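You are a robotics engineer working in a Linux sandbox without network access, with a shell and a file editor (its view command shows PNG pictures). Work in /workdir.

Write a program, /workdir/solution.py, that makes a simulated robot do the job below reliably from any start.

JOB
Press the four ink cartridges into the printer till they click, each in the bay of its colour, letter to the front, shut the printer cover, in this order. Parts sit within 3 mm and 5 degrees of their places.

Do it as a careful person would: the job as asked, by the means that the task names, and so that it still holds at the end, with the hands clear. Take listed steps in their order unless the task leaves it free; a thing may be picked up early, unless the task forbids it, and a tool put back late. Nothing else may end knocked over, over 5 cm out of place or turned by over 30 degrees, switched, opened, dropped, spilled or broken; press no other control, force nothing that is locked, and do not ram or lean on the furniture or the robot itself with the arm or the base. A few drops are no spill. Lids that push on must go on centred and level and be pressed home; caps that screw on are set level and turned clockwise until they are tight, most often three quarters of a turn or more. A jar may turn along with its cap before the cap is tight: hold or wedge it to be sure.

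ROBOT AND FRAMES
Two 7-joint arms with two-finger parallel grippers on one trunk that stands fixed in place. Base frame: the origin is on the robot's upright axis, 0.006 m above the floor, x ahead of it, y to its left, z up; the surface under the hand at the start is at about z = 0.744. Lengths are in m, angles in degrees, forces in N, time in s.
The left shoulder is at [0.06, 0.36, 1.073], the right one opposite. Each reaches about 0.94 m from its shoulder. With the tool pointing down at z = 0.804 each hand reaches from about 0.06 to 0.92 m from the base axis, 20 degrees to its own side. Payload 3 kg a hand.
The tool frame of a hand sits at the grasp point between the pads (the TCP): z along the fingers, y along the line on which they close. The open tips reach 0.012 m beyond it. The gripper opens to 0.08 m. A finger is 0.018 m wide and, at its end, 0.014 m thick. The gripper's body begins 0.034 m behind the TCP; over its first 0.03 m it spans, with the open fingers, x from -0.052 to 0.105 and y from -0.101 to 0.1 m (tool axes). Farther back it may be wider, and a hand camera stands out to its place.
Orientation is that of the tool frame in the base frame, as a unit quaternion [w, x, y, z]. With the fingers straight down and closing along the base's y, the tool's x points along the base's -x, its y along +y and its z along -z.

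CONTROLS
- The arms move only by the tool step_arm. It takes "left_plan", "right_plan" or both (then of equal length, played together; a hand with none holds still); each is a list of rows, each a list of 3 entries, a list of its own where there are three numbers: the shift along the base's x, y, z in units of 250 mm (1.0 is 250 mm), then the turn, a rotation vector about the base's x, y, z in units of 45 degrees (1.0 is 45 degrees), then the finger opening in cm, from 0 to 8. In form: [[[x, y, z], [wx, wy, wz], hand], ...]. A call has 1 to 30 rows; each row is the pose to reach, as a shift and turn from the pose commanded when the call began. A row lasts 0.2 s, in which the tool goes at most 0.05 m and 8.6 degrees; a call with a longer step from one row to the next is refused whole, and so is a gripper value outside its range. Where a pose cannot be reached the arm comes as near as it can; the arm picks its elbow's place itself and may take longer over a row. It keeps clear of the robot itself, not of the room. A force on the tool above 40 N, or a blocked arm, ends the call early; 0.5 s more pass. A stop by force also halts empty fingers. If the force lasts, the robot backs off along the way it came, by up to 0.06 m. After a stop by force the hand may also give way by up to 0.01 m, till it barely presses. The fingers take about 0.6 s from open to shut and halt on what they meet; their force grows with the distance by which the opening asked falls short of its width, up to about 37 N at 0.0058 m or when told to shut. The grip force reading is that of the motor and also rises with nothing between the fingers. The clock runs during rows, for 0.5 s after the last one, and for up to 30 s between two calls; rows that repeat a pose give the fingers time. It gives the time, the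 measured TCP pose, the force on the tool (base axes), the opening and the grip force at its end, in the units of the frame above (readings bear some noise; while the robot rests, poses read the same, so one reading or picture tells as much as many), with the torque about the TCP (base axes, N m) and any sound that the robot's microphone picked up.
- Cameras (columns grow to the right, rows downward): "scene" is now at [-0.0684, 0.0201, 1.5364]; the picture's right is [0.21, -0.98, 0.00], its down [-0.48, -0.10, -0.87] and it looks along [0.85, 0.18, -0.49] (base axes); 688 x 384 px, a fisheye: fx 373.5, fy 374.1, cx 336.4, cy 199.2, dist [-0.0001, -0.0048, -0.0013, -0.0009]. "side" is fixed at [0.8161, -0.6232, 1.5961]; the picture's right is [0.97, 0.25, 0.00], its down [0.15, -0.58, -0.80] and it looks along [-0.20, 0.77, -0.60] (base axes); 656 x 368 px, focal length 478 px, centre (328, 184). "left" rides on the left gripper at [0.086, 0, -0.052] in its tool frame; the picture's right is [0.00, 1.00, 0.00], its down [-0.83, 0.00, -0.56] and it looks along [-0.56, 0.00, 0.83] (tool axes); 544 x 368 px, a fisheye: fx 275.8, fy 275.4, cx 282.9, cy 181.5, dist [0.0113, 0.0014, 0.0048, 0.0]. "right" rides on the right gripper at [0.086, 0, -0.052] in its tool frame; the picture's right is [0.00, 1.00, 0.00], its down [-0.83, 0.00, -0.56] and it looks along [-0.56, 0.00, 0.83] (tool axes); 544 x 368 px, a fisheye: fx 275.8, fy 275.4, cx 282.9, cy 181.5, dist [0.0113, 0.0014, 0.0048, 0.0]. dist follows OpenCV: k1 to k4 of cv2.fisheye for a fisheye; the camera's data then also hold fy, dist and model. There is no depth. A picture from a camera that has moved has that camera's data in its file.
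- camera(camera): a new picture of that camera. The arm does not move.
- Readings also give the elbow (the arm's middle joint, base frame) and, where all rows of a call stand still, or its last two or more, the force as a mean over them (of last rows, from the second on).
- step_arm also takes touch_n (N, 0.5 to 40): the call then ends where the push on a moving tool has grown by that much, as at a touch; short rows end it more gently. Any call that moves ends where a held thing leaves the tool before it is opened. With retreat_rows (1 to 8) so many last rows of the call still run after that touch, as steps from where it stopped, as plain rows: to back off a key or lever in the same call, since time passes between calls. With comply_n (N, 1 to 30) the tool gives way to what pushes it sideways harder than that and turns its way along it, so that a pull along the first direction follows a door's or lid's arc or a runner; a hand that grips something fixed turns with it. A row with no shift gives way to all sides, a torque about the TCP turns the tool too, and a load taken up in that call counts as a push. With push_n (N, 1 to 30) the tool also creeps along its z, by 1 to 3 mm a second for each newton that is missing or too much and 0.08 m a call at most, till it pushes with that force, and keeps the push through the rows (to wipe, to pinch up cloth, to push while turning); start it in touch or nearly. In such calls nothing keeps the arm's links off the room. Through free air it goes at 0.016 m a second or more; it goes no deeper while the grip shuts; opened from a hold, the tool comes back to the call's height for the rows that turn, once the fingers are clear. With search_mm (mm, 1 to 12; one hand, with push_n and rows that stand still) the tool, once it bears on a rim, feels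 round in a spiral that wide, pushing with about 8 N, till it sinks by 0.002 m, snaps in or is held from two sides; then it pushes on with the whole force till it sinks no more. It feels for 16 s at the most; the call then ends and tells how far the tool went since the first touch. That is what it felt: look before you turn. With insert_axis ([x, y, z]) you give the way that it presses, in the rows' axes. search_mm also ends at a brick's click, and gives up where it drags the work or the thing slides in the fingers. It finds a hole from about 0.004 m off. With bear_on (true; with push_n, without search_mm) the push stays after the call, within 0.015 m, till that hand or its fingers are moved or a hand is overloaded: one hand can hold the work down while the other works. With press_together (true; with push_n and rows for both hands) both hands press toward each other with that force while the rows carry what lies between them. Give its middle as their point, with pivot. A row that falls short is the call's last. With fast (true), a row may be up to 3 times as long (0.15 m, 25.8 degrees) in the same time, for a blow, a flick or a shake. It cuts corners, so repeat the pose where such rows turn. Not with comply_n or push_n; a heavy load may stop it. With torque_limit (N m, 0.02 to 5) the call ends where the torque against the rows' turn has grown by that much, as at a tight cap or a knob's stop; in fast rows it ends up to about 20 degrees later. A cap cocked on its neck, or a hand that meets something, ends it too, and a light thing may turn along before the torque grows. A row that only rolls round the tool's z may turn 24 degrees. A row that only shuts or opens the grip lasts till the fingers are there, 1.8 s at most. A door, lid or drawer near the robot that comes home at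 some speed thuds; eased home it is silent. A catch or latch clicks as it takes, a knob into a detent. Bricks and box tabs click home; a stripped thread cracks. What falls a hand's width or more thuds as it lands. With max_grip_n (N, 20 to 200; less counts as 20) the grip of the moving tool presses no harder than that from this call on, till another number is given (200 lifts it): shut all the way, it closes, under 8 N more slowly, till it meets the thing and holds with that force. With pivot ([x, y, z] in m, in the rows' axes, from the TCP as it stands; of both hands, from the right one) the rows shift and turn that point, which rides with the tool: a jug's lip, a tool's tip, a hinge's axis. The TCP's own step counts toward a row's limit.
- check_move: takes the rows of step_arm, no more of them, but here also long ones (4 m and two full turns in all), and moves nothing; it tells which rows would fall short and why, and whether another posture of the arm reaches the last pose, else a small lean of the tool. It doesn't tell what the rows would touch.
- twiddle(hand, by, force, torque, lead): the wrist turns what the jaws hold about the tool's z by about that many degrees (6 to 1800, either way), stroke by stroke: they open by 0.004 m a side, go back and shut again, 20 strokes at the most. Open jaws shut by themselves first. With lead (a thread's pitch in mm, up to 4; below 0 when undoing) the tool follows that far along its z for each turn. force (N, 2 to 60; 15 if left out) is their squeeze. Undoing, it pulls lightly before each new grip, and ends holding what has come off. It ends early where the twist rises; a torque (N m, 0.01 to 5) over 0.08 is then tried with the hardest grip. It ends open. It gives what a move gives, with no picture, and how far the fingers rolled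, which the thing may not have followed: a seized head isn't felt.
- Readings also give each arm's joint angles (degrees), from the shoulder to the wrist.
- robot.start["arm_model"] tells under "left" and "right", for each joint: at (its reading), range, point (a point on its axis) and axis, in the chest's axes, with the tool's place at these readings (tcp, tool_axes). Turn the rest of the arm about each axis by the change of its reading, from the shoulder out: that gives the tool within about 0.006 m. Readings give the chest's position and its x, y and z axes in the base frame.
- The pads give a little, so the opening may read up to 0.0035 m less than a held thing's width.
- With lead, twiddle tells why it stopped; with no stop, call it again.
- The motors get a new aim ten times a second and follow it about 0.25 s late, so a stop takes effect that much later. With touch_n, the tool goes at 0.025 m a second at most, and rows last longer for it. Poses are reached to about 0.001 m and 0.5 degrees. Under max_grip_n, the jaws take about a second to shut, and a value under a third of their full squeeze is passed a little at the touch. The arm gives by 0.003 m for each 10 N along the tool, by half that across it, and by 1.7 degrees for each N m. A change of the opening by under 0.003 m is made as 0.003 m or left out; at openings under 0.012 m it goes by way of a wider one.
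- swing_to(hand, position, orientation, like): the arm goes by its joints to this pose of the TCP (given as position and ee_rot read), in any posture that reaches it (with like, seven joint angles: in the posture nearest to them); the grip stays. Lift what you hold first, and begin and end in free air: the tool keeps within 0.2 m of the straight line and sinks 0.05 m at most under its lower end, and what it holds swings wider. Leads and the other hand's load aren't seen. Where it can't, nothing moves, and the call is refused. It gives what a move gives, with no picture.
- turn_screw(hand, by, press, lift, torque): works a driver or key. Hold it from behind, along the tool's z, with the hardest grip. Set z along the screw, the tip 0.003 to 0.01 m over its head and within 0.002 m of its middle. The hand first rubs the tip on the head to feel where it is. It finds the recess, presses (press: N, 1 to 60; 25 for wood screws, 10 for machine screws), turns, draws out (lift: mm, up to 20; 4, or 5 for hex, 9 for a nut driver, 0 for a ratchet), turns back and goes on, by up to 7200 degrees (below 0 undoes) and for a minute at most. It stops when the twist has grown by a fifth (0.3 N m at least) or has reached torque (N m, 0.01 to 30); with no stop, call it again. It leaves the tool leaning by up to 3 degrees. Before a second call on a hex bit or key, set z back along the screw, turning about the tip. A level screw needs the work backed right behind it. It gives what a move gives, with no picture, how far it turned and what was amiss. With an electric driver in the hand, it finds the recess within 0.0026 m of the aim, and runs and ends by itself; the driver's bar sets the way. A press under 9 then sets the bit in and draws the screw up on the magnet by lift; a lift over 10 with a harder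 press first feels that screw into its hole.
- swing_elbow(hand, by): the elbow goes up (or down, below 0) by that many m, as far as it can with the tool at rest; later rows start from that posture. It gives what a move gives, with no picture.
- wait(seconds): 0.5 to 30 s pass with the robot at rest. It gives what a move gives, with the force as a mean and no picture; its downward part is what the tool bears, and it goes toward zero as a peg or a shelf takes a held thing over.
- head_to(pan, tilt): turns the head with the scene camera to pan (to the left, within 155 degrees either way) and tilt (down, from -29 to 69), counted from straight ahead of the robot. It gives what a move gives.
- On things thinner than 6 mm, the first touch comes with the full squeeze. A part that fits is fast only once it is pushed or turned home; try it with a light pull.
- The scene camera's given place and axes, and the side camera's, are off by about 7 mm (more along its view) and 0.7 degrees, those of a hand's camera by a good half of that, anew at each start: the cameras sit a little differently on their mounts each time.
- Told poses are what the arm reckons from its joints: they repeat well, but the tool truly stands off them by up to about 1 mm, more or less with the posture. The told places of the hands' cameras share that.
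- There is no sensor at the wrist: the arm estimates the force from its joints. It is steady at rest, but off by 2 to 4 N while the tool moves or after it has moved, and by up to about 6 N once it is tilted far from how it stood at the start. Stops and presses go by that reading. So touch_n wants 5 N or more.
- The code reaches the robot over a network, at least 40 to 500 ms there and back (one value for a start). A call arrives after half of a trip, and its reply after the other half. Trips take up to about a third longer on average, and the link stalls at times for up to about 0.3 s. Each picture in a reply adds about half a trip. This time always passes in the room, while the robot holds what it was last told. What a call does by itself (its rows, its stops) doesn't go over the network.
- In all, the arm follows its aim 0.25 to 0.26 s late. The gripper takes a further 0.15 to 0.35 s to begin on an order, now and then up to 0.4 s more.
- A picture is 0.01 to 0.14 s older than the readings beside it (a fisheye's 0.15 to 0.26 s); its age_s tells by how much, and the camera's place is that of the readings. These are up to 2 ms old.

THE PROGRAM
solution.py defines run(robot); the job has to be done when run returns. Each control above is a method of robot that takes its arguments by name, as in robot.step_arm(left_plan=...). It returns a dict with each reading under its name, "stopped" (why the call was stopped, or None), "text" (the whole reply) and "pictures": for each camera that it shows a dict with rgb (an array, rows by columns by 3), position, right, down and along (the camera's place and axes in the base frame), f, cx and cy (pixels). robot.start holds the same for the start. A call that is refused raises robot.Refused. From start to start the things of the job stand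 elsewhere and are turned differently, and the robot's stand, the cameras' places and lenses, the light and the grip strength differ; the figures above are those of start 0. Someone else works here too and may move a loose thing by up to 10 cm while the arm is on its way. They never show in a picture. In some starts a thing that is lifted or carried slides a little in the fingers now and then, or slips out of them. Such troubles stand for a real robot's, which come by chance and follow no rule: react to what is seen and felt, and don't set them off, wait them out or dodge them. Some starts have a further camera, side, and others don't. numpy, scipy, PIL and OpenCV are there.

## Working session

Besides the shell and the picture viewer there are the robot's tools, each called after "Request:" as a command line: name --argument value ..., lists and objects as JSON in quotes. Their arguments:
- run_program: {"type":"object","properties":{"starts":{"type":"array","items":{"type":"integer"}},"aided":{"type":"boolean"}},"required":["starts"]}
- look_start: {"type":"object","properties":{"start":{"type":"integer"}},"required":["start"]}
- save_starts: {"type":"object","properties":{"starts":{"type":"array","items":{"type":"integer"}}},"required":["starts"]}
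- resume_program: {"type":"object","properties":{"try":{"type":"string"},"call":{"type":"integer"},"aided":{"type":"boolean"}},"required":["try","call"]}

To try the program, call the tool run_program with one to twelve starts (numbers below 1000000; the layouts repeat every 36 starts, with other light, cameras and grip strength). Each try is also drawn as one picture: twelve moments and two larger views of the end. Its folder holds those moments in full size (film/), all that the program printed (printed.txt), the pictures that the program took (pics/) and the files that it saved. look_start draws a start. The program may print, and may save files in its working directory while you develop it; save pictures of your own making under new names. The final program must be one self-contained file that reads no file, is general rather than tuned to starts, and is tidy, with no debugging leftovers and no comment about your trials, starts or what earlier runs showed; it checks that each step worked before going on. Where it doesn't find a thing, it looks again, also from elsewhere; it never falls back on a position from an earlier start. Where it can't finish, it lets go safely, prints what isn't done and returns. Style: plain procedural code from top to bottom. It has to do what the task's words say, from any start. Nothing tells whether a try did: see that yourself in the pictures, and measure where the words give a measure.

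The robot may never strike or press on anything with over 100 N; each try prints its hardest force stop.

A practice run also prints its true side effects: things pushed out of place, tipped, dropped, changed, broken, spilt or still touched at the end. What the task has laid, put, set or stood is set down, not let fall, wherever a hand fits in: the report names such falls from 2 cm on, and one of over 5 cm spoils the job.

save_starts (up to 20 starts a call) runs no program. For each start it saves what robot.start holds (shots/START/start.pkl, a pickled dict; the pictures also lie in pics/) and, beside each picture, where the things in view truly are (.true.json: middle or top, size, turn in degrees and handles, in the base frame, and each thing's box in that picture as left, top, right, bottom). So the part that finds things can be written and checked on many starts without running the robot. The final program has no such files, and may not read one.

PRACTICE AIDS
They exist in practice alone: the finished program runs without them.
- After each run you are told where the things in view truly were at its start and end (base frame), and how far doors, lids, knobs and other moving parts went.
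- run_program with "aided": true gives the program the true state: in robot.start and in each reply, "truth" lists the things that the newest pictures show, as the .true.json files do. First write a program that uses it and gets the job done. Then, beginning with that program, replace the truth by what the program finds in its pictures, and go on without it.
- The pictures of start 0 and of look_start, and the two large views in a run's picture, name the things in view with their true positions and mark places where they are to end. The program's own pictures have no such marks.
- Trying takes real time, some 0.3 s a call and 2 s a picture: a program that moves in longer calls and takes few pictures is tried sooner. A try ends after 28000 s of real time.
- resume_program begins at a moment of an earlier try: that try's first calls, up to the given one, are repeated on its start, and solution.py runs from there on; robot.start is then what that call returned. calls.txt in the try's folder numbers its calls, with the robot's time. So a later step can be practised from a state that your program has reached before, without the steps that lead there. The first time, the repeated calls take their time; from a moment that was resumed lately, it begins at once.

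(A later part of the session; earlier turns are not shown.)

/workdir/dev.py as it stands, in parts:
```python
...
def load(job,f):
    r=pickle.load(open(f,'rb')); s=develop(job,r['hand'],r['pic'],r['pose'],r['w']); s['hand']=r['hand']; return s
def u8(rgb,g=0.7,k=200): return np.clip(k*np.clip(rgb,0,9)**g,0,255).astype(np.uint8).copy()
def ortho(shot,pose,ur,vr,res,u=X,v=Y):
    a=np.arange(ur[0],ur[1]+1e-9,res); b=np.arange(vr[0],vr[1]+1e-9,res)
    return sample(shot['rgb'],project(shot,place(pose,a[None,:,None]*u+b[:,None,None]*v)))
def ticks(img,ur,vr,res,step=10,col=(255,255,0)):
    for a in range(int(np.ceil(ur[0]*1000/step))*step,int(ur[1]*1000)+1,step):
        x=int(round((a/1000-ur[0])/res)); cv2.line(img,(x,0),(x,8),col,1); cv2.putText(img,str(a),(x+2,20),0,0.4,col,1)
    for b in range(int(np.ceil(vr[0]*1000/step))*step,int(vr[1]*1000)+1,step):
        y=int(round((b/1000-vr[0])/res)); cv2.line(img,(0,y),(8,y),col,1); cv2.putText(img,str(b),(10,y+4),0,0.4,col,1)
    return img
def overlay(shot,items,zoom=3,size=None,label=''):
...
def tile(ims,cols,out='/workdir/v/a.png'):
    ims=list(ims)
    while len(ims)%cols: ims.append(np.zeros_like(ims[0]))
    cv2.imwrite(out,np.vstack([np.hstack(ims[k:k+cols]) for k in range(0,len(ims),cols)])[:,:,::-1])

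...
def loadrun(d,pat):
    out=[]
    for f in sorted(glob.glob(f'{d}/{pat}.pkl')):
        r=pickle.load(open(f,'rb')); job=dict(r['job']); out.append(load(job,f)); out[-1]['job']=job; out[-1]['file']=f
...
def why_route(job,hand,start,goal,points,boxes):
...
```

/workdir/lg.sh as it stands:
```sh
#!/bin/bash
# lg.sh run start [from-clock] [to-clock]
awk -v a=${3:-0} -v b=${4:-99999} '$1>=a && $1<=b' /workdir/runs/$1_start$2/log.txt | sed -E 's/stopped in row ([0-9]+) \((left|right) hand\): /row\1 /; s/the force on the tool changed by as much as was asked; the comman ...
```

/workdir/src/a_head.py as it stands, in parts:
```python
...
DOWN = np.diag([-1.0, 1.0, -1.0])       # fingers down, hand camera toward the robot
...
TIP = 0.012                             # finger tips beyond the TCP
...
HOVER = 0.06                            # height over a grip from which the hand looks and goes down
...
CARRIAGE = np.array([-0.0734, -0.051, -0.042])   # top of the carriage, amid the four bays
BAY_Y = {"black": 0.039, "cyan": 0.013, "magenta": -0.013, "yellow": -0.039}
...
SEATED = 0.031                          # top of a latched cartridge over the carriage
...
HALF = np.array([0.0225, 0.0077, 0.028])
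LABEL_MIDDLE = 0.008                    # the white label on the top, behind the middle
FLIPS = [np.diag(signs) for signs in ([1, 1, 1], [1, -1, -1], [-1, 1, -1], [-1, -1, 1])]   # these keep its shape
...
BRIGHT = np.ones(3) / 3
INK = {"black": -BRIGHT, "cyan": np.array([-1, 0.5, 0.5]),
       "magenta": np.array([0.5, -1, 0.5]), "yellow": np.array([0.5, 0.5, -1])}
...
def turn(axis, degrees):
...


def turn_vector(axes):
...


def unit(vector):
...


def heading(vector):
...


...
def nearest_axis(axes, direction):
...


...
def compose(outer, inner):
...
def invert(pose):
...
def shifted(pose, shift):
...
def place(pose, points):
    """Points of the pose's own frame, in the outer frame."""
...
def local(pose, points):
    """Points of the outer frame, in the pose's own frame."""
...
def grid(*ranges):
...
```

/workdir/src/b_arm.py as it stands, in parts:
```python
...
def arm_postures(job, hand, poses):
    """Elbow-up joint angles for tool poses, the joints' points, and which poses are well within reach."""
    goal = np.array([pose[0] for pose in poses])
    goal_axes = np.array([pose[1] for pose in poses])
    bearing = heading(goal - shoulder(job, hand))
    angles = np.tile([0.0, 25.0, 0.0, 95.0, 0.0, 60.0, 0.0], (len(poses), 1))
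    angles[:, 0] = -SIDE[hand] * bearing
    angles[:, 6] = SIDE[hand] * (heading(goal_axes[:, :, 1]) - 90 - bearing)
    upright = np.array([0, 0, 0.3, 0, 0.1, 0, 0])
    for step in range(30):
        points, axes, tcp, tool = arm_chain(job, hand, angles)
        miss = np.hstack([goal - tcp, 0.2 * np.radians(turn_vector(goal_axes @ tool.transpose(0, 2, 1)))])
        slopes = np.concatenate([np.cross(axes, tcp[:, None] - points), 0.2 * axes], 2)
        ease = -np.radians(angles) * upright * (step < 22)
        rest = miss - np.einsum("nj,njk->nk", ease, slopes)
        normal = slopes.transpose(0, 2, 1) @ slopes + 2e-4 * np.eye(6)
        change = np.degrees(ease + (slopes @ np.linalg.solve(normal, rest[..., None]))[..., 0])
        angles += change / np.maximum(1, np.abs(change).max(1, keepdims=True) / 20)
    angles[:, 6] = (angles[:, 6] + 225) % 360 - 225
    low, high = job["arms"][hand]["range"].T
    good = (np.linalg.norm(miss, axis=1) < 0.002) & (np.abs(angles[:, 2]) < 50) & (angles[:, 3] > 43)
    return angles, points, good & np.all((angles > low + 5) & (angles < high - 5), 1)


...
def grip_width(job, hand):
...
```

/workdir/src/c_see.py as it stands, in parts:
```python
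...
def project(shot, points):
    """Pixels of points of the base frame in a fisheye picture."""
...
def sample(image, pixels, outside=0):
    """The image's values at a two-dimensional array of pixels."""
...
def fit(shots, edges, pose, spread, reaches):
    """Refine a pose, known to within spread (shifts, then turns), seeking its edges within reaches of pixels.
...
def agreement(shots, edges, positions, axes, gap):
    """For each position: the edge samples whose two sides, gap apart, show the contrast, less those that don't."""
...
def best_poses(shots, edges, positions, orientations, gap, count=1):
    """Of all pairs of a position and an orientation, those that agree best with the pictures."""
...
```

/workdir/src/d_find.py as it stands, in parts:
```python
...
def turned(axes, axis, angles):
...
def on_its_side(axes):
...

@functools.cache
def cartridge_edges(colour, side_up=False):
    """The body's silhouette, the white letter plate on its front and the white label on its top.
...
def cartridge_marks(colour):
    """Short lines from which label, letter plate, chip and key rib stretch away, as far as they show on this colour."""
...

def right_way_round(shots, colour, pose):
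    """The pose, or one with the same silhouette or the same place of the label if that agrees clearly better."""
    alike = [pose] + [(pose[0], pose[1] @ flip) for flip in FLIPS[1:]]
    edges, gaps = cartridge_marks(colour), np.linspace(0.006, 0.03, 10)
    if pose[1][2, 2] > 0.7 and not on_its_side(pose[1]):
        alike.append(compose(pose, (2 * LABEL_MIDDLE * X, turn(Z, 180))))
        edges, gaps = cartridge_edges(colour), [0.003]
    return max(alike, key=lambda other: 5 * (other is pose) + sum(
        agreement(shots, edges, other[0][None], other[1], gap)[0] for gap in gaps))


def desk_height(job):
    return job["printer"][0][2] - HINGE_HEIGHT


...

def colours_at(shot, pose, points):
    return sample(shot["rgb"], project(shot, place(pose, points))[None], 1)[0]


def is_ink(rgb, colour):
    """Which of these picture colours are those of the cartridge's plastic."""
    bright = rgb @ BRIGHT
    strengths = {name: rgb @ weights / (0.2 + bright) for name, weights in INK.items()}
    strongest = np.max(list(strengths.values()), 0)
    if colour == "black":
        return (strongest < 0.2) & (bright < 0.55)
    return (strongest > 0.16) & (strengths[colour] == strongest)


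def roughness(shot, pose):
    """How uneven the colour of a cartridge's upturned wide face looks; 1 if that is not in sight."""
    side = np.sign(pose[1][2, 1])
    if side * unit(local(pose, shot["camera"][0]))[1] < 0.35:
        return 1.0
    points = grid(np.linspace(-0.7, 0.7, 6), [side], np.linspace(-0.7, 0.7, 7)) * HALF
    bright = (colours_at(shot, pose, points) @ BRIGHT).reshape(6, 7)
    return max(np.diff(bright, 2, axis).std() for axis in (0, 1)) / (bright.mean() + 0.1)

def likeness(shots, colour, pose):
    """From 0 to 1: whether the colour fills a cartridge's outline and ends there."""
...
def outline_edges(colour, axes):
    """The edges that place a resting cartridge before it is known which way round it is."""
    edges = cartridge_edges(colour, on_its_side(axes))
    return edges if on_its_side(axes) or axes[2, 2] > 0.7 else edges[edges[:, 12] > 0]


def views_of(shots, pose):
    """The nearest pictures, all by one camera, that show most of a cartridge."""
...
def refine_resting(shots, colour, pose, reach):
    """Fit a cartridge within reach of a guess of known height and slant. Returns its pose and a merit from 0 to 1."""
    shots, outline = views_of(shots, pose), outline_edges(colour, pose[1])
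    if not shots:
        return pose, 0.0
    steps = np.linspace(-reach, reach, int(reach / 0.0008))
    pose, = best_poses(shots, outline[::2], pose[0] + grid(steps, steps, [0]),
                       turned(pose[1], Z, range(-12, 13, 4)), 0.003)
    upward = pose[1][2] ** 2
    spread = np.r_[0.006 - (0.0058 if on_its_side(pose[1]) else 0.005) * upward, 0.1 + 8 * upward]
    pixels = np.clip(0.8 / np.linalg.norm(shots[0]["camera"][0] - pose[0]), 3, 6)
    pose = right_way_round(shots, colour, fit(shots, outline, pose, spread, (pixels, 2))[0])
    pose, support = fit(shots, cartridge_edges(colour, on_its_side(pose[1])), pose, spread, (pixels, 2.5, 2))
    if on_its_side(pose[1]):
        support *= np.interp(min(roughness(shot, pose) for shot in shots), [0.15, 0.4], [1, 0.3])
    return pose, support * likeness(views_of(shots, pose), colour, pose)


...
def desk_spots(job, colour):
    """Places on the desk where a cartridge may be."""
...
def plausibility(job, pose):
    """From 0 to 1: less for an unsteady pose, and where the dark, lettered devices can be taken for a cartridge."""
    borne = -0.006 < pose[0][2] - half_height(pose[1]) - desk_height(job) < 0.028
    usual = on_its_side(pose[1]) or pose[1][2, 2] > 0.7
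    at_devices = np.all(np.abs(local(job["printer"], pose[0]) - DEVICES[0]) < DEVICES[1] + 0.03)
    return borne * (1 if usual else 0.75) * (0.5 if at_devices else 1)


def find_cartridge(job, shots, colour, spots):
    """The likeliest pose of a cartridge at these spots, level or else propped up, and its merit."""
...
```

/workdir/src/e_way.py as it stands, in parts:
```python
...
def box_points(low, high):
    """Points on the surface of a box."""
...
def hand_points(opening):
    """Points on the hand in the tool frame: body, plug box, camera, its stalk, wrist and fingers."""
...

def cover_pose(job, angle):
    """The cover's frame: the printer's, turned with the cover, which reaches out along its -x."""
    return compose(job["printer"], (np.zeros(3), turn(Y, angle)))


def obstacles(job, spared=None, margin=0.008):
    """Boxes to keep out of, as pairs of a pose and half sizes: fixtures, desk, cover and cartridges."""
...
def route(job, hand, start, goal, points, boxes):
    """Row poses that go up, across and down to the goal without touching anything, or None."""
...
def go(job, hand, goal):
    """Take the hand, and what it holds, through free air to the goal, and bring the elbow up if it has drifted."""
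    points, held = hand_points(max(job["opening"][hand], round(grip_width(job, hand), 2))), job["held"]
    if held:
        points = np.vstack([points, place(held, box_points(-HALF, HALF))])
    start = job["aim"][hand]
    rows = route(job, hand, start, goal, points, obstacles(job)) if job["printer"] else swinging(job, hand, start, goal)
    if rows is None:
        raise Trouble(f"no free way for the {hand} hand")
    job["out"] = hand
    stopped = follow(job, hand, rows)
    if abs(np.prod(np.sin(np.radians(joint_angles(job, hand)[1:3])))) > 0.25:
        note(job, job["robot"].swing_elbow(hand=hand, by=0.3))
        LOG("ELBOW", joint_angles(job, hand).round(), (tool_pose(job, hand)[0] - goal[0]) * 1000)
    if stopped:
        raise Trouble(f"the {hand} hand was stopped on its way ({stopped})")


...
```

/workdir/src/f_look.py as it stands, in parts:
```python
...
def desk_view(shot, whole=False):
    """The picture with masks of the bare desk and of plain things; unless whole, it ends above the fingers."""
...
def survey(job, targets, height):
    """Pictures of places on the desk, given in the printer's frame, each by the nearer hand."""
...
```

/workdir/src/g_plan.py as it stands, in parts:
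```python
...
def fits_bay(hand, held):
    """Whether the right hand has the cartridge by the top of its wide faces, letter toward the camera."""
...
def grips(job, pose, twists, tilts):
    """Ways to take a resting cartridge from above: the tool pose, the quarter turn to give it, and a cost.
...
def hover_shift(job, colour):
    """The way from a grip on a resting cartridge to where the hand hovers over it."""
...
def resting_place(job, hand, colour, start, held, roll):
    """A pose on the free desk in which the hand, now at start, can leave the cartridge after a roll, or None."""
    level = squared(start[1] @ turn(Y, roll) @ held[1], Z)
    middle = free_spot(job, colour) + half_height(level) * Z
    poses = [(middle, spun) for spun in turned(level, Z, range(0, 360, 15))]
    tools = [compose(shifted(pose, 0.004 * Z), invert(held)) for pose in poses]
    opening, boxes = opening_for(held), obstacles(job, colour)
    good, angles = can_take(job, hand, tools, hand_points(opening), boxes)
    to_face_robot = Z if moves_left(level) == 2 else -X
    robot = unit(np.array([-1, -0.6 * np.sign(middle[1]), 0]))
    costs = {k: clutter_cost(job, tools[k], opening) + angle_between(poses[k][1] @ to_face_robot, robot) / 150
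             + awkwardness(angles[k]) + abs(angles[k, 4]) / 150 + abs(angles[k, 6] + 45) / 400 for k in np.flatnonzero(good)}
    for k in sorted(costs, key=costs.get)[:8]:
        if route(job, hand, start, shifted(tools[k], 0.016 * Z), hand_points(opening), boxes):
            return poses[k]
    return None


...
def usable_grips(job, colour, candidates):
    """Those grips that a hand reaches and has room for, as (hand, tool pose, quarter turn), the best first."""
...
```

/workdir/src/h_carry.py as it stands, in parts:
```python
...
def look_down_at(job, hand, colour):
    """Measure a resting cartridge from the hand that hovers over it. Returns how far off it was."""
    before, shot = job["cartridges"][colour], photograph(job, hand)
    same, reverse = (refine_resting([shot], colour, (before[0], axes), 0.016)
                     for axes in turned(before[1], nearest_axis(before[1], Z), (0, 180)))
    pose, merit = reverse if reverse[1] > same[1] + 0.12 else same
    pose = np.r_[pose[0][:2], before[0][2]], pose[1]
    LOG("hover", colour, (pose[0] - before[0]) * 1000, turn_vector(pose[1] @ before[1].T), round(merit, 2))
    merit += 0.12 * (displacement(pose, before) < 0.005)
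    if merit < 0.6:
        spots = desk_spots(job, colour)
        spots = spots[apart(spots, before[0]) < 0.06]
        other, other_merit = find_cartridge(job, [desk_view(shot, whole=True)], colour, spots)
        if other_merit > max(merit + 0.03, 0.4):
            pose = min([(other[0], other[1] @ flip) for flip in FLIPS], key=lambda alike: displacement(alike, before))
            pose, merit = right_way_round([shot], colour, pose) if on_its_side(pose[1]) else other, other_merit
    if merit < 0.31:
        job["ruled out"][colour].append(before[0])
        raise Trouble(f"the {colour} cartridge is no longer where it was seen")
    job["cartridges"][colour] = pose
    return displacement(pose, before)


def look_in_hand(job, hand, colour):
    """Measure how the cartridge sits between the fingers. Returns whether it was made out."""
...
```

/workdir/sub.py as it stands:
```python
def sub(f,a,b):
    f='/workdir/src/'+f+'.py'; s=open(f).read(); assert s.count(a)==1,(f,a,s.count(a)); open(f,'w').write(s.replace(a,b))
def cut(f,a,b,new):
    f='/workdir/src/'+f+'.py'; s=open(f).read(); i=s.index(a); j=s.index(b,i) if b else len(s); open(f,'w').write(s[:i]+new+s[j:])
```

```bash
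cd /workdir && ./lg.sh 019 161 60 330 | cut -c1-140; echo; ./lg.sh 019 168 280 320; echo; ./lg.sh 019 169 395 470
```

```text
67 #7 hover yellow [0.6 0.9 0. ] [-0. 0. -0.9] 0.6
75 #7 shut 0.4 0.0462 28.4 [1.1, -0.4, 1.5]
82 #8 held yellow [-0.9 -0.1 -0.4] [ 0. -1.5 -0.2] 0.65
85 #8 set 0.002 2.7 [0.0, 1.5, 6.2]
88 #8 grip yellow right 0 True [-340. 160. -111.] up [-0. 0. 1.] closing [ 0. 1. -0.] tool up [ 0. 0. -1.]
100 #9 hover yellow [-0.7 -1.1 0. ] [0. 0. 0.3] 0.97
108 #9 shut 0.1 0.0154 28.1 [0.0, -1.3, 2.4]
115 #10 held yellow [-0.1 -0.1 0.2] [ 0.1 0.9 -0.3] 0.92
115 #10 off bay -49.9 0.4 0.8
120 #11 held yellow [-0.5 -0. 0.4] [ 0. -0.3 0.2] 0.9
120 #11 off bay -3.6 1.1 0.4
127 #12 held yellow [ 0.8 -0. -0.7] [0. 0.1 0. ] 0.86
127 #12 off bay 6.9 0.2 0.1
137 #12 press 2.5 [-3.1, -0.3, 15.8]
138 #12 ! None snap
138 #12 press snap -0.2 [-4.1, 0.1, 17.6]
139 #12 grip black right 0 True [ -79.2 331.9 -106.4] up [0. 0. 1.] closing [0. 1. 0.] tool up [ 0.2 0. -1. ]
151 #13 hover black [-13.2 -7.4 0. ] [ 0. 0. 177.6] 0.32
151 #13 found black ([-65, 355, -108], [-0.0, 0.0, 1.0], 0.36)
151 #13 grip black right 0 True [ -92.6 324.8 -106.4] up [-0. 0. 1.] closing [-0. 1. -0.] tool up [-0.2 0. -1. ]
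167 #14 hover black [-0.2 -1.2 0. ] [-0. 0. 2.] 0.58
174 #14 shut -0.1 0.0154 28.0 [0.2, 0.3, 1.9]
183 #15 held black [-0.3 0.1 -0.2] [0.1 0.8 0.5] 0.47
183 #15 off bay -50.4 1.1 1.0
188 #16 held black [-1.3 -0. 0.3] [-0.2 -2. -0.2] 0.41
188 #16 off bay -3.4 2.3 1.7
213 #16 searched (np.float64(0.001518432842717514), np.float64(0.0017940564843048426), np.float64(1.457564320508969))
214 #17 held black [-0.3 -0.2 -0.3] [ 0.3 -1.2 -0. ] 0.51
214 #17 off bay 1.1 1.0 2.1
218 #18 held black [ 1.8 0.3 -1. ] [-0.5 0.7 0.3] 0.55
218 #18 off bay -0.4 2.6 1.3
223 #19 held black [-0.9 0. 0.5] [-0.1 -0.4 -0.1] 0.46
223 #19 off bay -4.0 1.6 0.3
248 #19 searched (np.float64(0.0012601257460894445), np.float64(0.002230028124965256), np.float64(0.082958650909923))
249 #20 held black [ 0.4 -0.5 -0.8] [ 0.9 -0.9 -0.7] 0.51
249 #20 off bay 0.5 1.5 1.4
254 #21 held black [ 0.8 0.1 -0.4] [-0. 0.3 0.4] 0.49
254 #21 off bay -0.1 1.5 0.8
258 #22 held black [-1.9 0.1 0.9] [-0.1 -0.9 0.2] 0.47
258 #22 off bay -4.1 1.9 0.8
281 #22 searched (np.float64(0.0016385885896038586), np.float64(0.0006135484544257527), np.float64(1.2895039421109442))
289 #23 held black [-2.9 0.2 1. ] [-0.2 -2.7 0.4] 0.63
291 #23 set 0.002 0.9 [-1.9, -1.6, 4.5]
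296 #23 set 0.006 4.9 [-2.1, -0.3, 2.6]
299 #23 grip black right 0 True [-340. 160. -111.] up [0. 0. 1.] closing [0. 1. 0.] tool up [-0. 0. -1.]
302 #24 hover black [11.5 -6.7 0. ] [ 0. 0. 179.9] 0.91
302 #24 grip black right 0 True [-328.7 153.1 -111. ] up [0. 0. 1.] closing [-0. 1. -0.] tool up [-0. 0. -1.]
312 #25 hover black [ 2.3 -0.1 0. ] [ 0. -0. 0.3] 0.98
319 #25 shut 0.0 0.0154 28.0 [-0.6, 0.1, 2.6]
328 #26 held black [-0.7 -0.2 -0. ] [0.6 0.5 0. ] 0.64
328 #26 off bay -50.2 1.1 0.9

294 #25 pulled 0 [0.8, 1.3, 2.5]
303 #25 press 4.5 [-6.2, -0.9, 17.8]
304 #25 ! row2 the force on the tool passed its limit at 40 N (the readings are from after the stop) click
306 #25 press click 0.4 [1.4, 0.1, 2.0]

396 #36 held cyan [ 1.6 0.1 -0.7] [-0.1 0.7 -0. ] 0.74
396 #36 off bay 6.9 1.5 0.8
405 #36 press 2.6 [-0.7, 0.4, 11.8]
406 #36 ! None snap
406 #36 press snap 0.3 [-1.8, -0.3, 16.3]
407 #36 grip black left -90.0 False [-382.7 461.7 -131.3] up [-0. -1. 0.] closing [-1. -0. 0.] tool up [ 0.7 0. -0.7]
417 #37 hover black [1.5 0.6 0. ] [-0. -0. -0.3] 0.66
424 #37 shut -0.6 0.0459 29.1 [1.9, 0.1, -0.1]
426 #37 TROUBLE no free way for the left hand
434 #38 held black [ 2.3 -0.2 -1.4] [-0.1 5.2 -0. ] 0.65
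439 #38 set 0.002 3.4 [-3.3, -1.7, 7.2]
460 #42 found black ([-322, 180, -131], [-0.0, -1.0, 0.0], 0.7)
460 #42 grip black left -90.0 False [-322.2 180.3 -131.2] up [-0. -1. 0.] closing [-1. 0. -0.] tool up [ 0.7 0. -0.7]
```

```bash
cd /workdir && cat vw.py; ./lg.sh 019 161 0 60 | cut -c1-150; python vw.py 019 161:13 161:14 161:15 161:24
```

```text
from dev import *
import dev
ims=[]
for a in sys.argv[2:]:
    s,n=a.split(':'); sh=loadrun(f'runs/{sys.argv[1]}_start{s}',f'{int(n):02d}_*')[0]; job=sh['job']; items=[]
    if job['held']: items.append((compose(sh['tool'],job['held']),cartridge_edges('cyan')))
    items+=[(p,cartridge_edges(c)) for c,p in job['cartridges'].items()]
    ims.append(overlay(sh,items,1,None,a+' '+sh['file'].split('_',2)[-1][:-4]))
tile(ims,3)
33 #6 found yellow ([-96, 364, -106], [-0.0, 0.0, 1.0], 0.82)
33 #6 found magenta ([-64, 299, -107], [-0.0, 0.0, 1.0], 0.76)
33 #6 found cyan ([-47, 267, -108], [0.0, 0.0, 1.0], 0.78)
33 #6 found black ([-79, 332, -106], [0.0, 0.0, 1.0], 0.6)
33 #6 grip yellow left 0 False [ -96.2 364. -106.3] up [-0. 0. 1.] closing [ 1. 0. -0.] tool up [ 0. -0. -1.]
```

View /workdir/v/a.png

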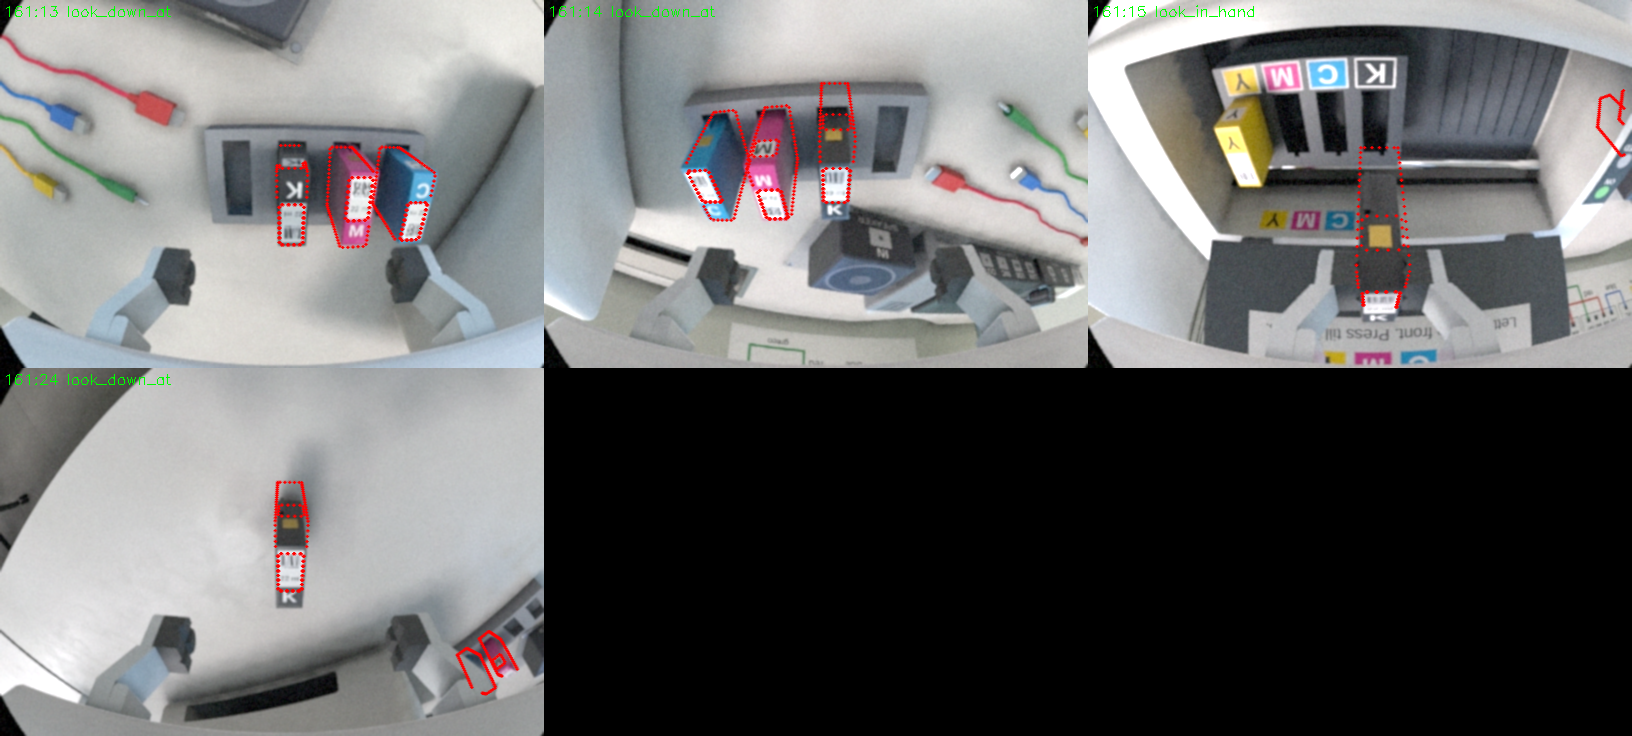

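```bash
cd /workdir && cat t36.py par.sh; cat > t37.py <<'E'
from dev import *
import dev
ims=[]
for a in sys.argv[1:]:
    r,s,n=a.split(':'); sh=loadrun(f'runs/{r}_start{s}',f'{int(n):02d}_*')[0]; job=sh['job']; colour=job['colour']; before=job['cartridges'][colour]
    for axes in turned(before[1], nearest_axis(before[1], Z), (0, 180)):
        pose=(before[0],axes); shots=[sh]; outline=outline_edges(colour,pose[1]); reach=0.016
        steps = np.linspace(-reach, reach, int(reach / 0.0008))
        p1, = best_poses(shots, outline[::2], pose[0] + grid(steps, steps, [0]), turned(pose[1], Z, range(-12, 13, 4)), 0.003)
        p2,m=refine_resting(shots,colour,pose,reach)
        print(a,local(before,p1[0])*1000,local(before,p2[0])*1000,turn_vector(p2[1]@before[1].T),m,likeness(shots,colour,p2),likeness(shots,colour,before))
        ims+=[overlay(sh,[(p,cartridge_edges(colour))],3,(300,480),a) for p in (p1,p2)]
tile(ims,4)
E
python t37.py 019:161:13 019:161:14
```

```text
# replay look_down_at on saved hover pictures; shows those with merit < 0.62 at first
from dev import *
import dev
part=int(sys.argv[1]); ims=[]; files=[f for r in sys.argv[2:] for f in sorted(glob.glob(f'runs/{r}*/*look_down_at.pkl'))]; n=0
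for f in files[part::2]:
    sh=loadrun(os.path.dirname(f),os.path.basename(f)[:-4])[0]; job=sh['job']; c=job['colour']; L=[]
    dev.photograph=lambda j,h:sh; dev.LOG=lambda *a:L.append(a); job['ruled out']={k:[] for k in INK}
    try: off='%.0f'%(1000*look_down_at(job,sh['hand'],c))
    except Trouble: off='GONE'
    if len(L)==1: n+=1; continue
    p=job['cartridges'][c]
    im=overlay(sh,[(p,cartridge_edges(c)),(p,outline_edges(c,p[1]))],0.9,(160,160),re.sub(r'.*0(\d\d)_start(\d+)/(\d+).*',r'\1:\2:\3',f)+c[0]+' '+off)
    cv2.putText(im,f'{L[0][-1]:.2f}>{L[1][-1][-1] if len(L[1])>2 else 0} t{angle_between(nearest_axis(p[1],Z),Z):.0f}',(3,155),0,0.5,(0,255,0),1); ims.append(im)
print(n,'fine'); pickle.dump(ims,open(f'v/ims{part}.pkl','wb'))
#!/bin/bash
# par.sh script args : run parts 0 and 1, tile v/ims*.pkl
s=$1; shift; OMP_NUM_THREADS=1 python $s 0 "$@" & OMP_NUM_THREADS=1 python $s 1 "$@"; wait
python -c "
from dev import *
tile(pickle.load(open('v/ims0.pkl','rb'))+pickle.load(open('v/ims1.pkl','rb')),10)"
019:161:13 [-1.84  1.93 -0.  ] [15.12  0.39 -0.18] [  0.     0.02 177.58] 0.31543003650334117 0.5000845308537617 0.78
019:161:13 [14.71  0.79 -0.  ] [15.15  0.39 -0.25] [  0.01   0.02 177.58] 0.3154497840739139 0.5000845308537617 0.78
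019:161:14 [-1.85 -1.92  0.  ] [-0.73 -1.01  0.04] [-0.01  0.01  2.04] 0.5809750783262014 0.8333333333333334 0.7941176470588236
019:161:14 [15.46 -0.83  0.  ] [15.92 -0.5  -0.47] [  -0.01    0.01 -178.97] 0.5927035146680029 0.8240740740740741 0.7941176470588236
```

View /workdir/v/a.png

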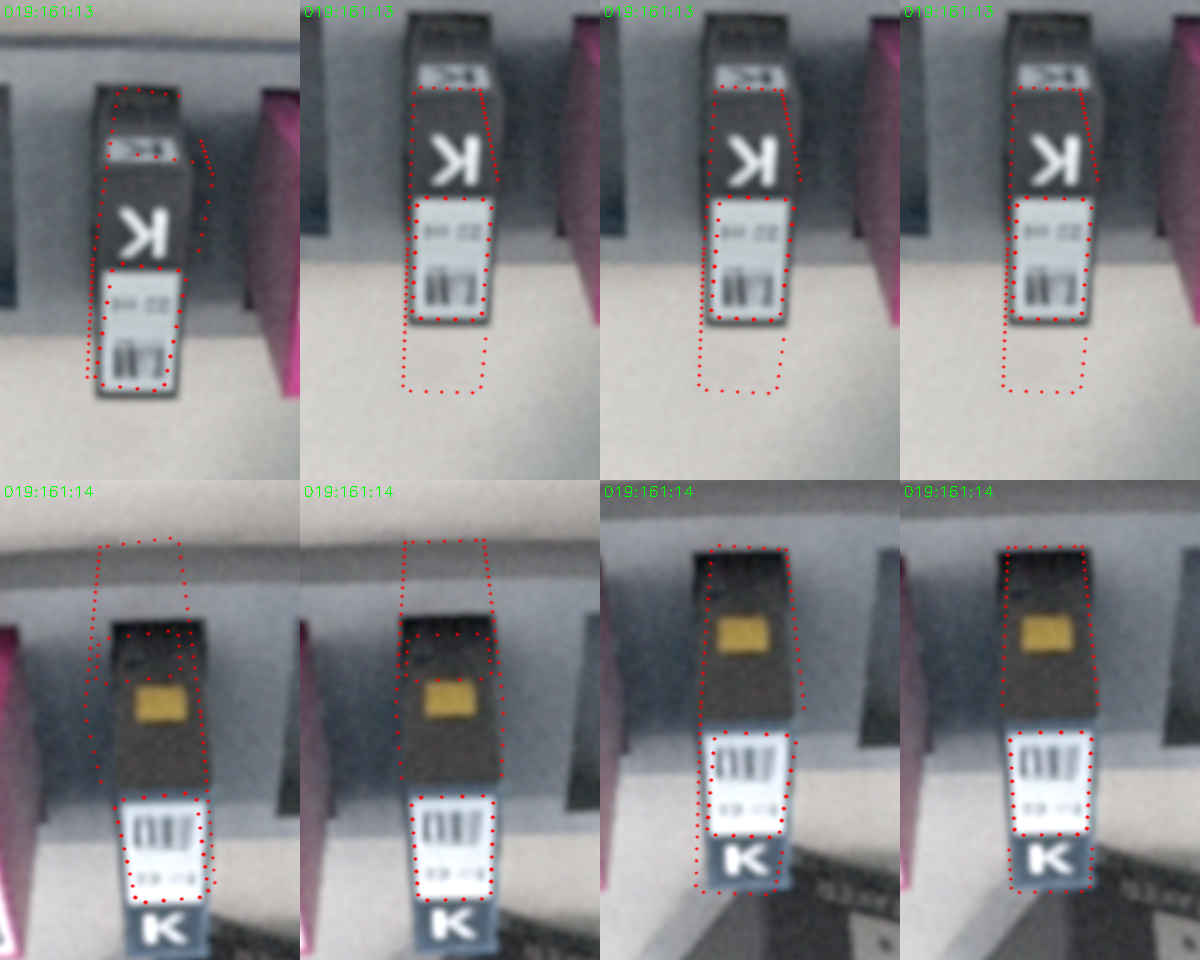

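```bash
cd /workdir && cat > t38.py <<'E'
# collect upright hover fits (shot file, colour, pose, merit)
from dev import *
part=int(sys.argv[1]); out=[]
files=[f for r in sys.argv[2:] for f in sorted(glob.glob(f'runs/{r}*/*look_down_at.pkl'))]
for f in files[part::2]:
    sh=loadrun(os.path.dirname(f),os.path.basename(f)[:-4])[0]; job=sh['job']; c=job['colour']; before=job['cartridges'][c]
    if before[1][2,2]<0.9: continue
    R=[refine_resting([sh], c, (before[0], axes), 0.016) for axes in turned(before[1], nearest_axis(before[1], Z), (0, 180))]
    p,m=max(R,key=lambda r:r[1]); out.append((f,c,p,m,before))
pickle.dump(out,open(f'v/up{part}.pkl','wb'))
E
export OMP_NUM_THREADS=1; python t38.py 0 016 018 019 & python t38.py 1 016 018 019; wait
cat > t39.py <<'E'
from dev import *
U=pickle.load(open('v/up0.pkl','rb'))+pickle.load(open('v/up1.pkl','rb')); print(len(U))
A={c:[] for c in INK}; B={c:[] for c in INK}
for f,c,p,m,b in U:
    if m<0.65: continue
    sh=loadrun(os.path.dirname(f),os.path.basename(f)[:-4])[0]
    A[c].append(ortho(sh,compose(p,(HALF[2]*Z,np.eye(3))),(-.01,.01),(-.025,.025),0.0001,u=-Y,v=-X))
    if unit(local(p,sh['camera'][0]))[0]<-0.4: B[c].append(ortho(sh,compose(p,(-HALF[0]*X,np.eye(3))),(-.01,.01),(-.03,.02),0.0001,u=-Y,v=-Z))
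tile([ticks(u8(np.median(D[c],0)),(-.01,.01),r,0.0001,5) for D,r in ((A,(-.025,.025)),(B,(-.03,.02))) for c in INK],8)
E
python t39.py
```

```text
171
```

View /workdir/v/a.png

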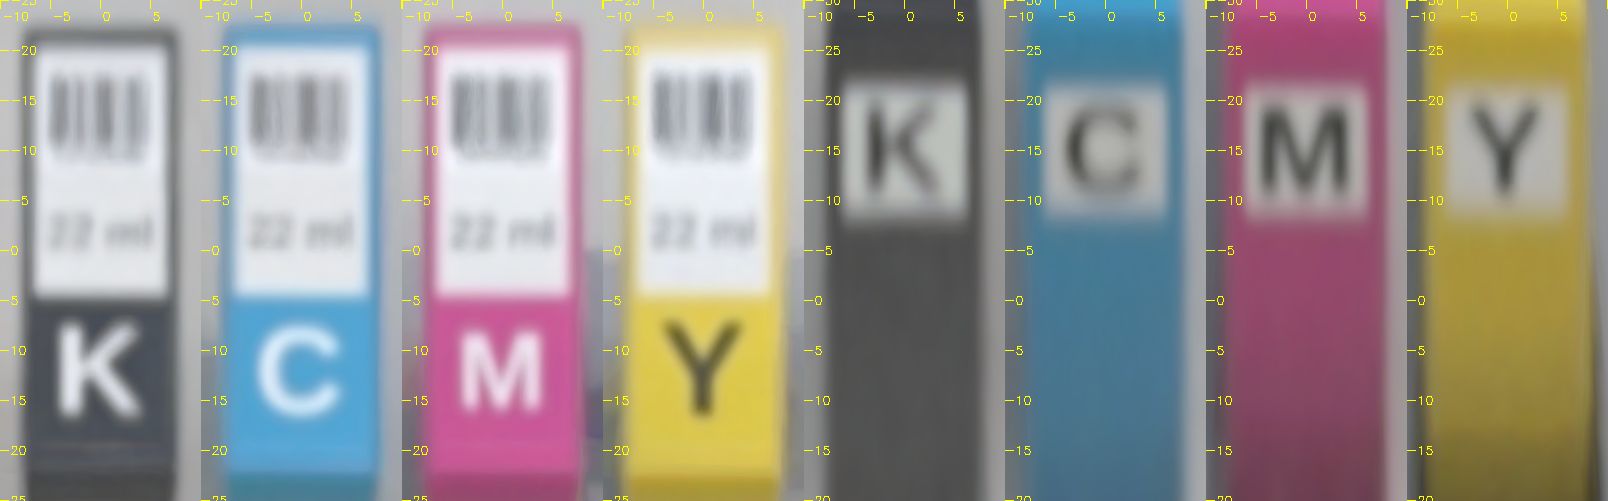

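```bash
cd /workdir && cat > t40.py <<'E'
from dev import *
U=pickle.load(open('v/up0.pkl','rb'))+pickle.load(open('v/up1.pkl','rb'))
def bar(sh,p):
    r,f=[(colours_at(sh,p,grid(LABEL_MIDDLE+s*np.linspace(0.002,0.009,6),np.linspace(-.004,.004,7),[HALF[2]]))@BRIGHT).mean() for s in (1,-1)]
    return f/r-1
V=[]
for f,c,p,m,b in U:
    sh=loadrun(os.path.dirname(f),os.path.basename(f)[:-4])[0]
    V.append((bar(sh,p),f[5:-17],c,round(m,2)))
V.sort(); print('hover',V[:8],np.percentile([v[0] for v in V],[5,25,50,75,95]))
# surveys: first round of each run, poses as found then
V=[];W=[]
for d in sorted(glob.glob('runs/01[689]_*')):
    first=sorted(glob.glob(d+'/*look_down_at.pkl'))[0]; job=pickle.load(open(first,'rb'))['job']
    shots=[desk_view(load(job,f)) for f in sorted(glob.glob(d+'/*survey.pkl')) if len(os.path.basename(f).split('_')[0])==2 and f<first]
    for c,p in job['cartridges'].items():
        if p[1][2,2]>.9:
            v=[bar(sh,p) for sh in views_of(shots,p)]; V.append((round(np.mean(v),3),d[5:],c,np.round(v,2).tolist()))
V.sort(); print('survey',*V[:8],np.percentile([v[0] for v in V],[5,25,50,75,95]),sep='\n')
V=[]
for f in sorted(glob.glob('runs/01[89]_*/*look_in_hand.pkl')):
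    sh=loadrun(os.path.dirname(f),os.path.basename(f)[:-4])[0]; job=sh['job']
    if fits_bay(sh['hand'],job['held']): V.append((round(bar(sh,compose(sh['tool'],job['held'])),3),f[5:-17],job['colour']))
V.sort(); print('held',*V[:20],np.percentile([v[0] for v in V],[5,25,50,75,95]))
E
python t40.py | sed 's/np.float..//g' | cut -c1-1300
```

```text
hover [((-0.28461644883794024), '019_start161/13', 'black', (0.32)), ((-0.2845060548316992), '016_start8/12', 'black', (0.4)), ((-0.2347246422829452), '016_start8/14', 'black', (0.34)), ((0.07945647246397658), '019_start177/21', 'cyan', (0.67)), ((0.09191119848742035), '019_start170/36', 'magenta', (0.14)), ((0.09800274120694685), '016_start18/22', 'cyan', (0.69)), ((0.10837117796577767), '016_start34/32', 'black', (0.91)), ((0.11182627358077446), '019_start174/38', 'magenta', (0.79))] [0.12 0.27 0.32 0.39 0.57]
survey
((0.219), '018_start142', 'cyan', [0.31, 0.13])
((0.226), '019_start173', 'cyan', [0.25, 0.27, 0.24, 0.15])
((0.251), '018_start114', 'yellow', [0.25])
((0.255), '019_start177', 'magenta', [0.27, 0.24])
((0.262), '018_start142', 'black', [0.3, 0.28, 0.28, 0.19])
((0.263), '019_start177', 'yellow', [0.23, 0.35, 0.22])
((0.264), '019_start177', 'cyan', [0.3, 0.23])
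((0.265), '016_start27', 'cyan', [0.3, 0.27, 0.23])
[0.26 0.28 0.31 0.33 0.36]
held ((-0.424), '019_start173/62', 'black') ((-0.411), '018_start114/12', 'black') ((-0.401), '019_start164/12', 'black') ((-0.395), '019_start173/61', 'black') ((-0.378), '018_start114/08', 'yellow') ((-0.375), '019_start174/15', 'black') ((-0.35), '019_start161/18', 'black') ((-0.349), '019_start174/39', 'magenta') ((-0.344), '018_start140/14', 'black') ((-0.344), '019_start164/16', 'magenta') ((-0.338), '019_start164/08', 'yellow') ((-0.331), '019_start161/19', 'black') ((-0.328), '019_start164/20', 'cyan') ((-0.327), '019_start161/23', 'black') ((-0.326), '018_start140/13', 'black') ((-0.325), '019_start174/33', 'cyan') ((-0.319), '019_start161/20', 'black') ((-0.316), '018_start140/12', 'black') ((-0.31), '019_start161/16', 'black') ((-0.307), '019_start161/17', 'black') [-0.33 -0.23 -0.17 -0.09  0.13]
```

```bash
cd /workdir && python - <<'E'
from sub import *
cut('d_find','def right_way_round(','def desk_height(','''def colours_at(shot, pose, points):
    return sample(shot["rgb"], project(shot, place(pose, points))[None], 1)[0]


def right_way_round(shots, colour, pose):
    """The pose, or one with the same silhouette if that agrees clearly better."""
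    alike = [pose] + [(pose[0], pose[1] @ flip) for flip in FLIPS[1:]]
    edges, gaps = cartridge_marks(colour), np.linspace(0.006, 0.03, 10)
    if upright(pose[1]):
        edges, gaps = cartridge_edges(colour), [0.003]
    return max(alike, key=lambda other: 5 * (other is pose) + sum(
        agreement(shots, edges, other[0][None], other[1], gap)[0] for gap in gaps))


def barcode_behind(shots, pose):
    """An upright pose, turned round about its label if the barcode darkens the front end of that."""
    barcode = grid(np.linspace(0.01, 0.017, 6), np.linspace(-0.004, 0.004, 7), [HALF[2]])
    return min([pose, compose(pose, (2 * LABEL_MIDDLE * X, turn(Z, 180)))],
               key=lambda other: sum(colours_at(shot, other, barcode).mean() for shot in shots))


''')
sub('d_find','''def colours_at(shot, pose, points):
    return sample(shot["rgb"], project(shot, place(pose, points))[None], 1)[0]


def is_ink''','def is_ink')
sub('d_find','''@functools.cache
def cartridge_edges(''','''def upright(axes):
    return axes[2, 2] > 0.7 and not on_its_side(axes)


@functools.cache
def cartridge_edges(''')
sub('d_find','''    pose, support = fit(shots, cartridge_edges(colour, on_its_side(pose[1])), pose''','''    pose = barcode_behind(shots, pose) if upright(pose[1]) else pose
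    pose, support = fit(shots, cartridge_edges(colour, on_its_side(pose[1])), pose''')
sub('d_find','on_its_side(axes) or axes[2, 2] > 0.7 else','on_its_side(axes) or upright(axes) else')
sub('d_find','on_its_side(pose[1]) or pose[1][2, 2] > 0.7','on_its_side(pose[1]) or upright(pose[1])')
sub('h_carry','''    same, reverse = (refine_resting([shot], colour, (before[0], axes), 0.016)
                     for axes in turned(before[1], nearest_axis(before[1], Z), (0, 180)))
    pose, merit = reverse if reverse[1] > same[1] + 0.12 else same
''','''    pose, merit = refine_resting([shot], colour, before, 0.016)
''')
sub('b_arm','upright = np.array([0, 0, 0.3, 0, 0.1, 0, 0])','relaxing = np.array([0, 0, 0.3, 0, 0.1, 0, 0])')
sub('b_arm','* upright *','* relaxing *')
sub('e_way','''def cover_pose(''','''def laden_hand_points(opening, held):
    """The same, with points on the cartridge if the hand holds one."""
    return np.vstack([hand_points(opening), place(held, box_points(-HALF, HALF))]) if held else hand_points(opening)


def cover_pose(''')
sub('e_way','''    points, held = hand_points(max(job["opening"][hand], round(grip_width(job, hand), 2))), job["held"]
    if held:
        points = np.vstack([points, place(held, box_points(-HALF, HALF))])
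''','''    points = laden_hand_points(max(job["opening"][hand], round(grip_width(job, hand), 2)), job["held"])
''')
sub('g_plan','shifted(tools[k], 0.016 * Z), hand_points(opening), boxes)','shifted(tools[k], 0.016 * Z), laden_hand_points(opening, held), boxes)')
E
./lg.sh 019 173 255 350; echo; ./lg.sh 019 175 540 720 | grep -v "off bay\|press"
```

```text
263 #27 hover cyan [-0.1 0.6 0. ] [ 0. -0. 0.1] 0.98
270 #27 shut 0.0 0.0154 37.0 [-0.7, 0.7, 0.1]
277 #28 held cyan [-0.6 -0.1 0.7] [ 0.2 0.5 -0.1] 0.93
277 #28 off bay -49.1 0.8 0.7
282 #29 held cyan [-0.2 -0. 0.1] [0.1 0. 0.1] 0.93
282 #29 off bay -4.6 0.3 0.3
286 #30 held cyan [ 1.7 0. -0.9] [-0. 0.8 -0. ] 0.8
286 #30 off bay 7.7 1.6 0.5
294 #30 press 3.3 [-2.2, -1.3, 16.6]
296 #30 ! None snap
296 #30 press snap -0.1 [-3.1, -1.1, 18.4]
296 #30 TROUBLE no hand can take the black cartridge where it is
304 #31 in bay black [-5.3 -3.1 0. ] [0. 0. 9.5] 0.22
322 #35 found black ([-234, 192, -107], [-0.0, 0.0, 1.0], 0.66)
322 #35 grip black right 0 False [-233.8 191.7 -106.8] up [-0. 0. 1.] closing [-0. -1. 0.] tool up [-0. -0. -1.]
339 #36 hover black [1.2 0.6 0. ] [-0. 0. 0.2] 0.82
346 #36 shut -0.1 0.0161 36.9 [0.6, 0.6, 0.6]

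543 #41 shut -0.6 0.0152 33.9 [-1.2, -1.0, 0.5]
545 #41 ! row6 the held thing left the tool None
546 #41 TROUBLE the magenta cartridge slipped out of the fingers
568 #45 found yellow ([-161, 381, -107], [-0.0, 0.0, 1.0], 0.82)
568 #45 found magenta ([-363, 102, -131], [-0.0, 1.0, -0.0], 0.84)
568 #45 grip yellow right 0 True [-161.4 381.3 -106.9] up [-0. 0. 1.] closing [-0. 1. -0.] tool up [ 0. 0. -1.]
583 #46 hover yellow [ 1.2 -0.2 0. ] [0. 0. 0.7] 0.86
592 #46 shut 0.0 0.0152 34.2 [-0.1, -0.2, 0.5]
593 #46 ! row4 the held thing left the tool None
594 #46 TROUBLE the yellow cartridge slipped out of the fingers
617 #50 found yellow ([-161, 381, -107], [0.0, 0.0, 1.0], 0.8)
617 #50 found magenta ([-362, 102, -131], [-0.0, 1.0, -0.0], 0.83)
617 #50 grip yellow right 0 True [-161.4 381.3 -107.3] up [0. 0. 1.] closing [ 0. 1. -0.] tool up [-0. 0. -1.]
635 #51 hover yellow [ 1.6 -0.3 0. ] [0. 0. 0.5] 0.86
644 #51 shut 0.2 0.0152 33.6 [-2.0, 0.3, -0.6]
653 #52 held yellow [ 0.6 -0. 5. ] [-0.1 1.2 -0. ] 0.93
658 #53 held yellow [ 0.1 0.1 -0.2] [-0.2 0.1 0. ] 0.89
664 #54 held yellow [-0.2 -0. -0.2] [ 0. -0.3 -0. ] 0.82
674 #54 ! None snap
675 #54 grip magenta left 90.0 False [-362.4 101.8 -131.3] up [-0. 1. -0.] closing [-1. 0. 0.] tool up [-0.4 0. -0.9]
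689 #55 hover magenta [ 14.2 -12.7 0. ] [ -0. 0. -176.1] 0.0
689 #55 found magenta ([-308, 147, -104], [-0.32, -0.22, 0.92], 0.09)
689 #55 TROUBLE the magenta cartridge is no longer where it was seen
713 #59 found magenta ([-303, 179, -131], [-0.0, 1.0, 0.0], 0.7)
713 #59 grip magenta right 90.0 False [-303.1 178.9 -131.3] up [-0. 1. 0.] closing [-1. 0. 0.] tool up [-0.4 0. -0.9]
```

```bash
cd /workdir && cat > t41.py <<'E'
from dev import *
import dev
d='runs/019_start173'
sh=loadrun(d,'30_*')[0]; job=sh['job']; job['held']=None
job['shots']=[desk_view(load(job,f)) for f in sorted(glob.glob(d+'/0[3-6]_survey.pkl'))]
job['aim']['right']=shifted(compose(job["printer"], (CARRIAGE + [0, BAY_Y['cyan'], SEATED + TIP], DOWN)),0.025*Z)
c='black'; pose=job['cartridges'][c]; print(local(job['printer'],pose[0]),heading(pose[1][:,0]), pose[0])
G=usable_grips(job,c,grips(job,pose,[0],[0])); print(len(G))
for hand,tool,roll in G[:32]:
    held, over = compose(invert(tool), pose), shifted(tool, hover_shift(job, c))
    print(hand,tool[1][2],held[1][1],fits_bay(hand,held),bool(route(job, hand, job["aim"][hand], over, hand_points(0.08), obstacles(job))), resting_place(job, hand, c, over, held, roll) is not None)
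hand,tool,roll=G[0]; why_route(job,hand,job['aim'][hand],shifted(tool,HOVER*Z),hand_points(0.08),obstacles(job))
E
python t41.py | cut -c1-200
```

```text
[ 0.16  0.16 -0.1 ] 130.99426007811417 [0.86 0.02 0.78]
0Traceback (most recent call last):
  File "/workdir/t41.py", line 12, in <module>
    hand,tool,roll=G[0]; why_route(job,hand,job['aim'][hand],shifted(tool,HOVER*Z),hand_points(0.08),obstacles(job))
                   ~^^^
IndexError: list index out of range
```

```bash
cd /workdir && ./lg.sh 019 173 0 50; python vw.py 019 173:3 173:4 173:5 173:6; cat > t42.py <<'E'
# candidates of the survey finder: run:start:firstpic:lastpic:colour
from dev import *
import dev
ims=[]
for a in sys.argv[1:]:
    r,s,n0,n1,c=a.split(':'); d=f'runs/{r}_start{s}'; c=[k for k in INK if k[0]==c][0]
    job=loadrun(d,f'{int(n1)+1:02d}_*')[0]['job']
    shots=[desk_view(load(job,f'{d}/{k:02d}_survey.pkl')) for k in range(int(n0),int(n1)+1)]
    find_cartridge(job,shots,c,desk_spots(job,c))
    for p,m in sorted(job['dev']+job['dev2'],key=lambda r:-r[1])[:3]:
        print(local(job['printer'],p[0])*1000,p[1][2],round(m,2))
        V=views_of(shots,p); ims+=[overlay(v,[(p,outline_edges(c,p[1]))],3,(300,300),f'{m:.2f}') for v in V]+[np.zeros((300,300,3),np.uint8)]*(4-len(V))
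tile(ims,4,'v/b.png')
E
python t42.py 019:173:3:6:b
```

```text
32 #6 found yellow ([-240, 227, -108], [0.0, -0.0, 1.0], 0.78)
32 #6 found magenta ([-229, 155, -109], [0.0, -0.0, 1.0], 0.68)
32 #6 found cyan ([-223, 120, -109], [0.0, -0.0, 1.0], 0.41)
32 #6 found black ([-246, 177, -106], [0.07, -0.42, 0.9], 0.41)
[-233.61  191.42 -107.72] [-0.  0.  1.] 0.5
[-233.66  191.23 -107.87] [-0.  0.  1.] 0.42
[-229.92  180.45 -104.56] [-0.07  0.42  0.9 ] 0.39
```

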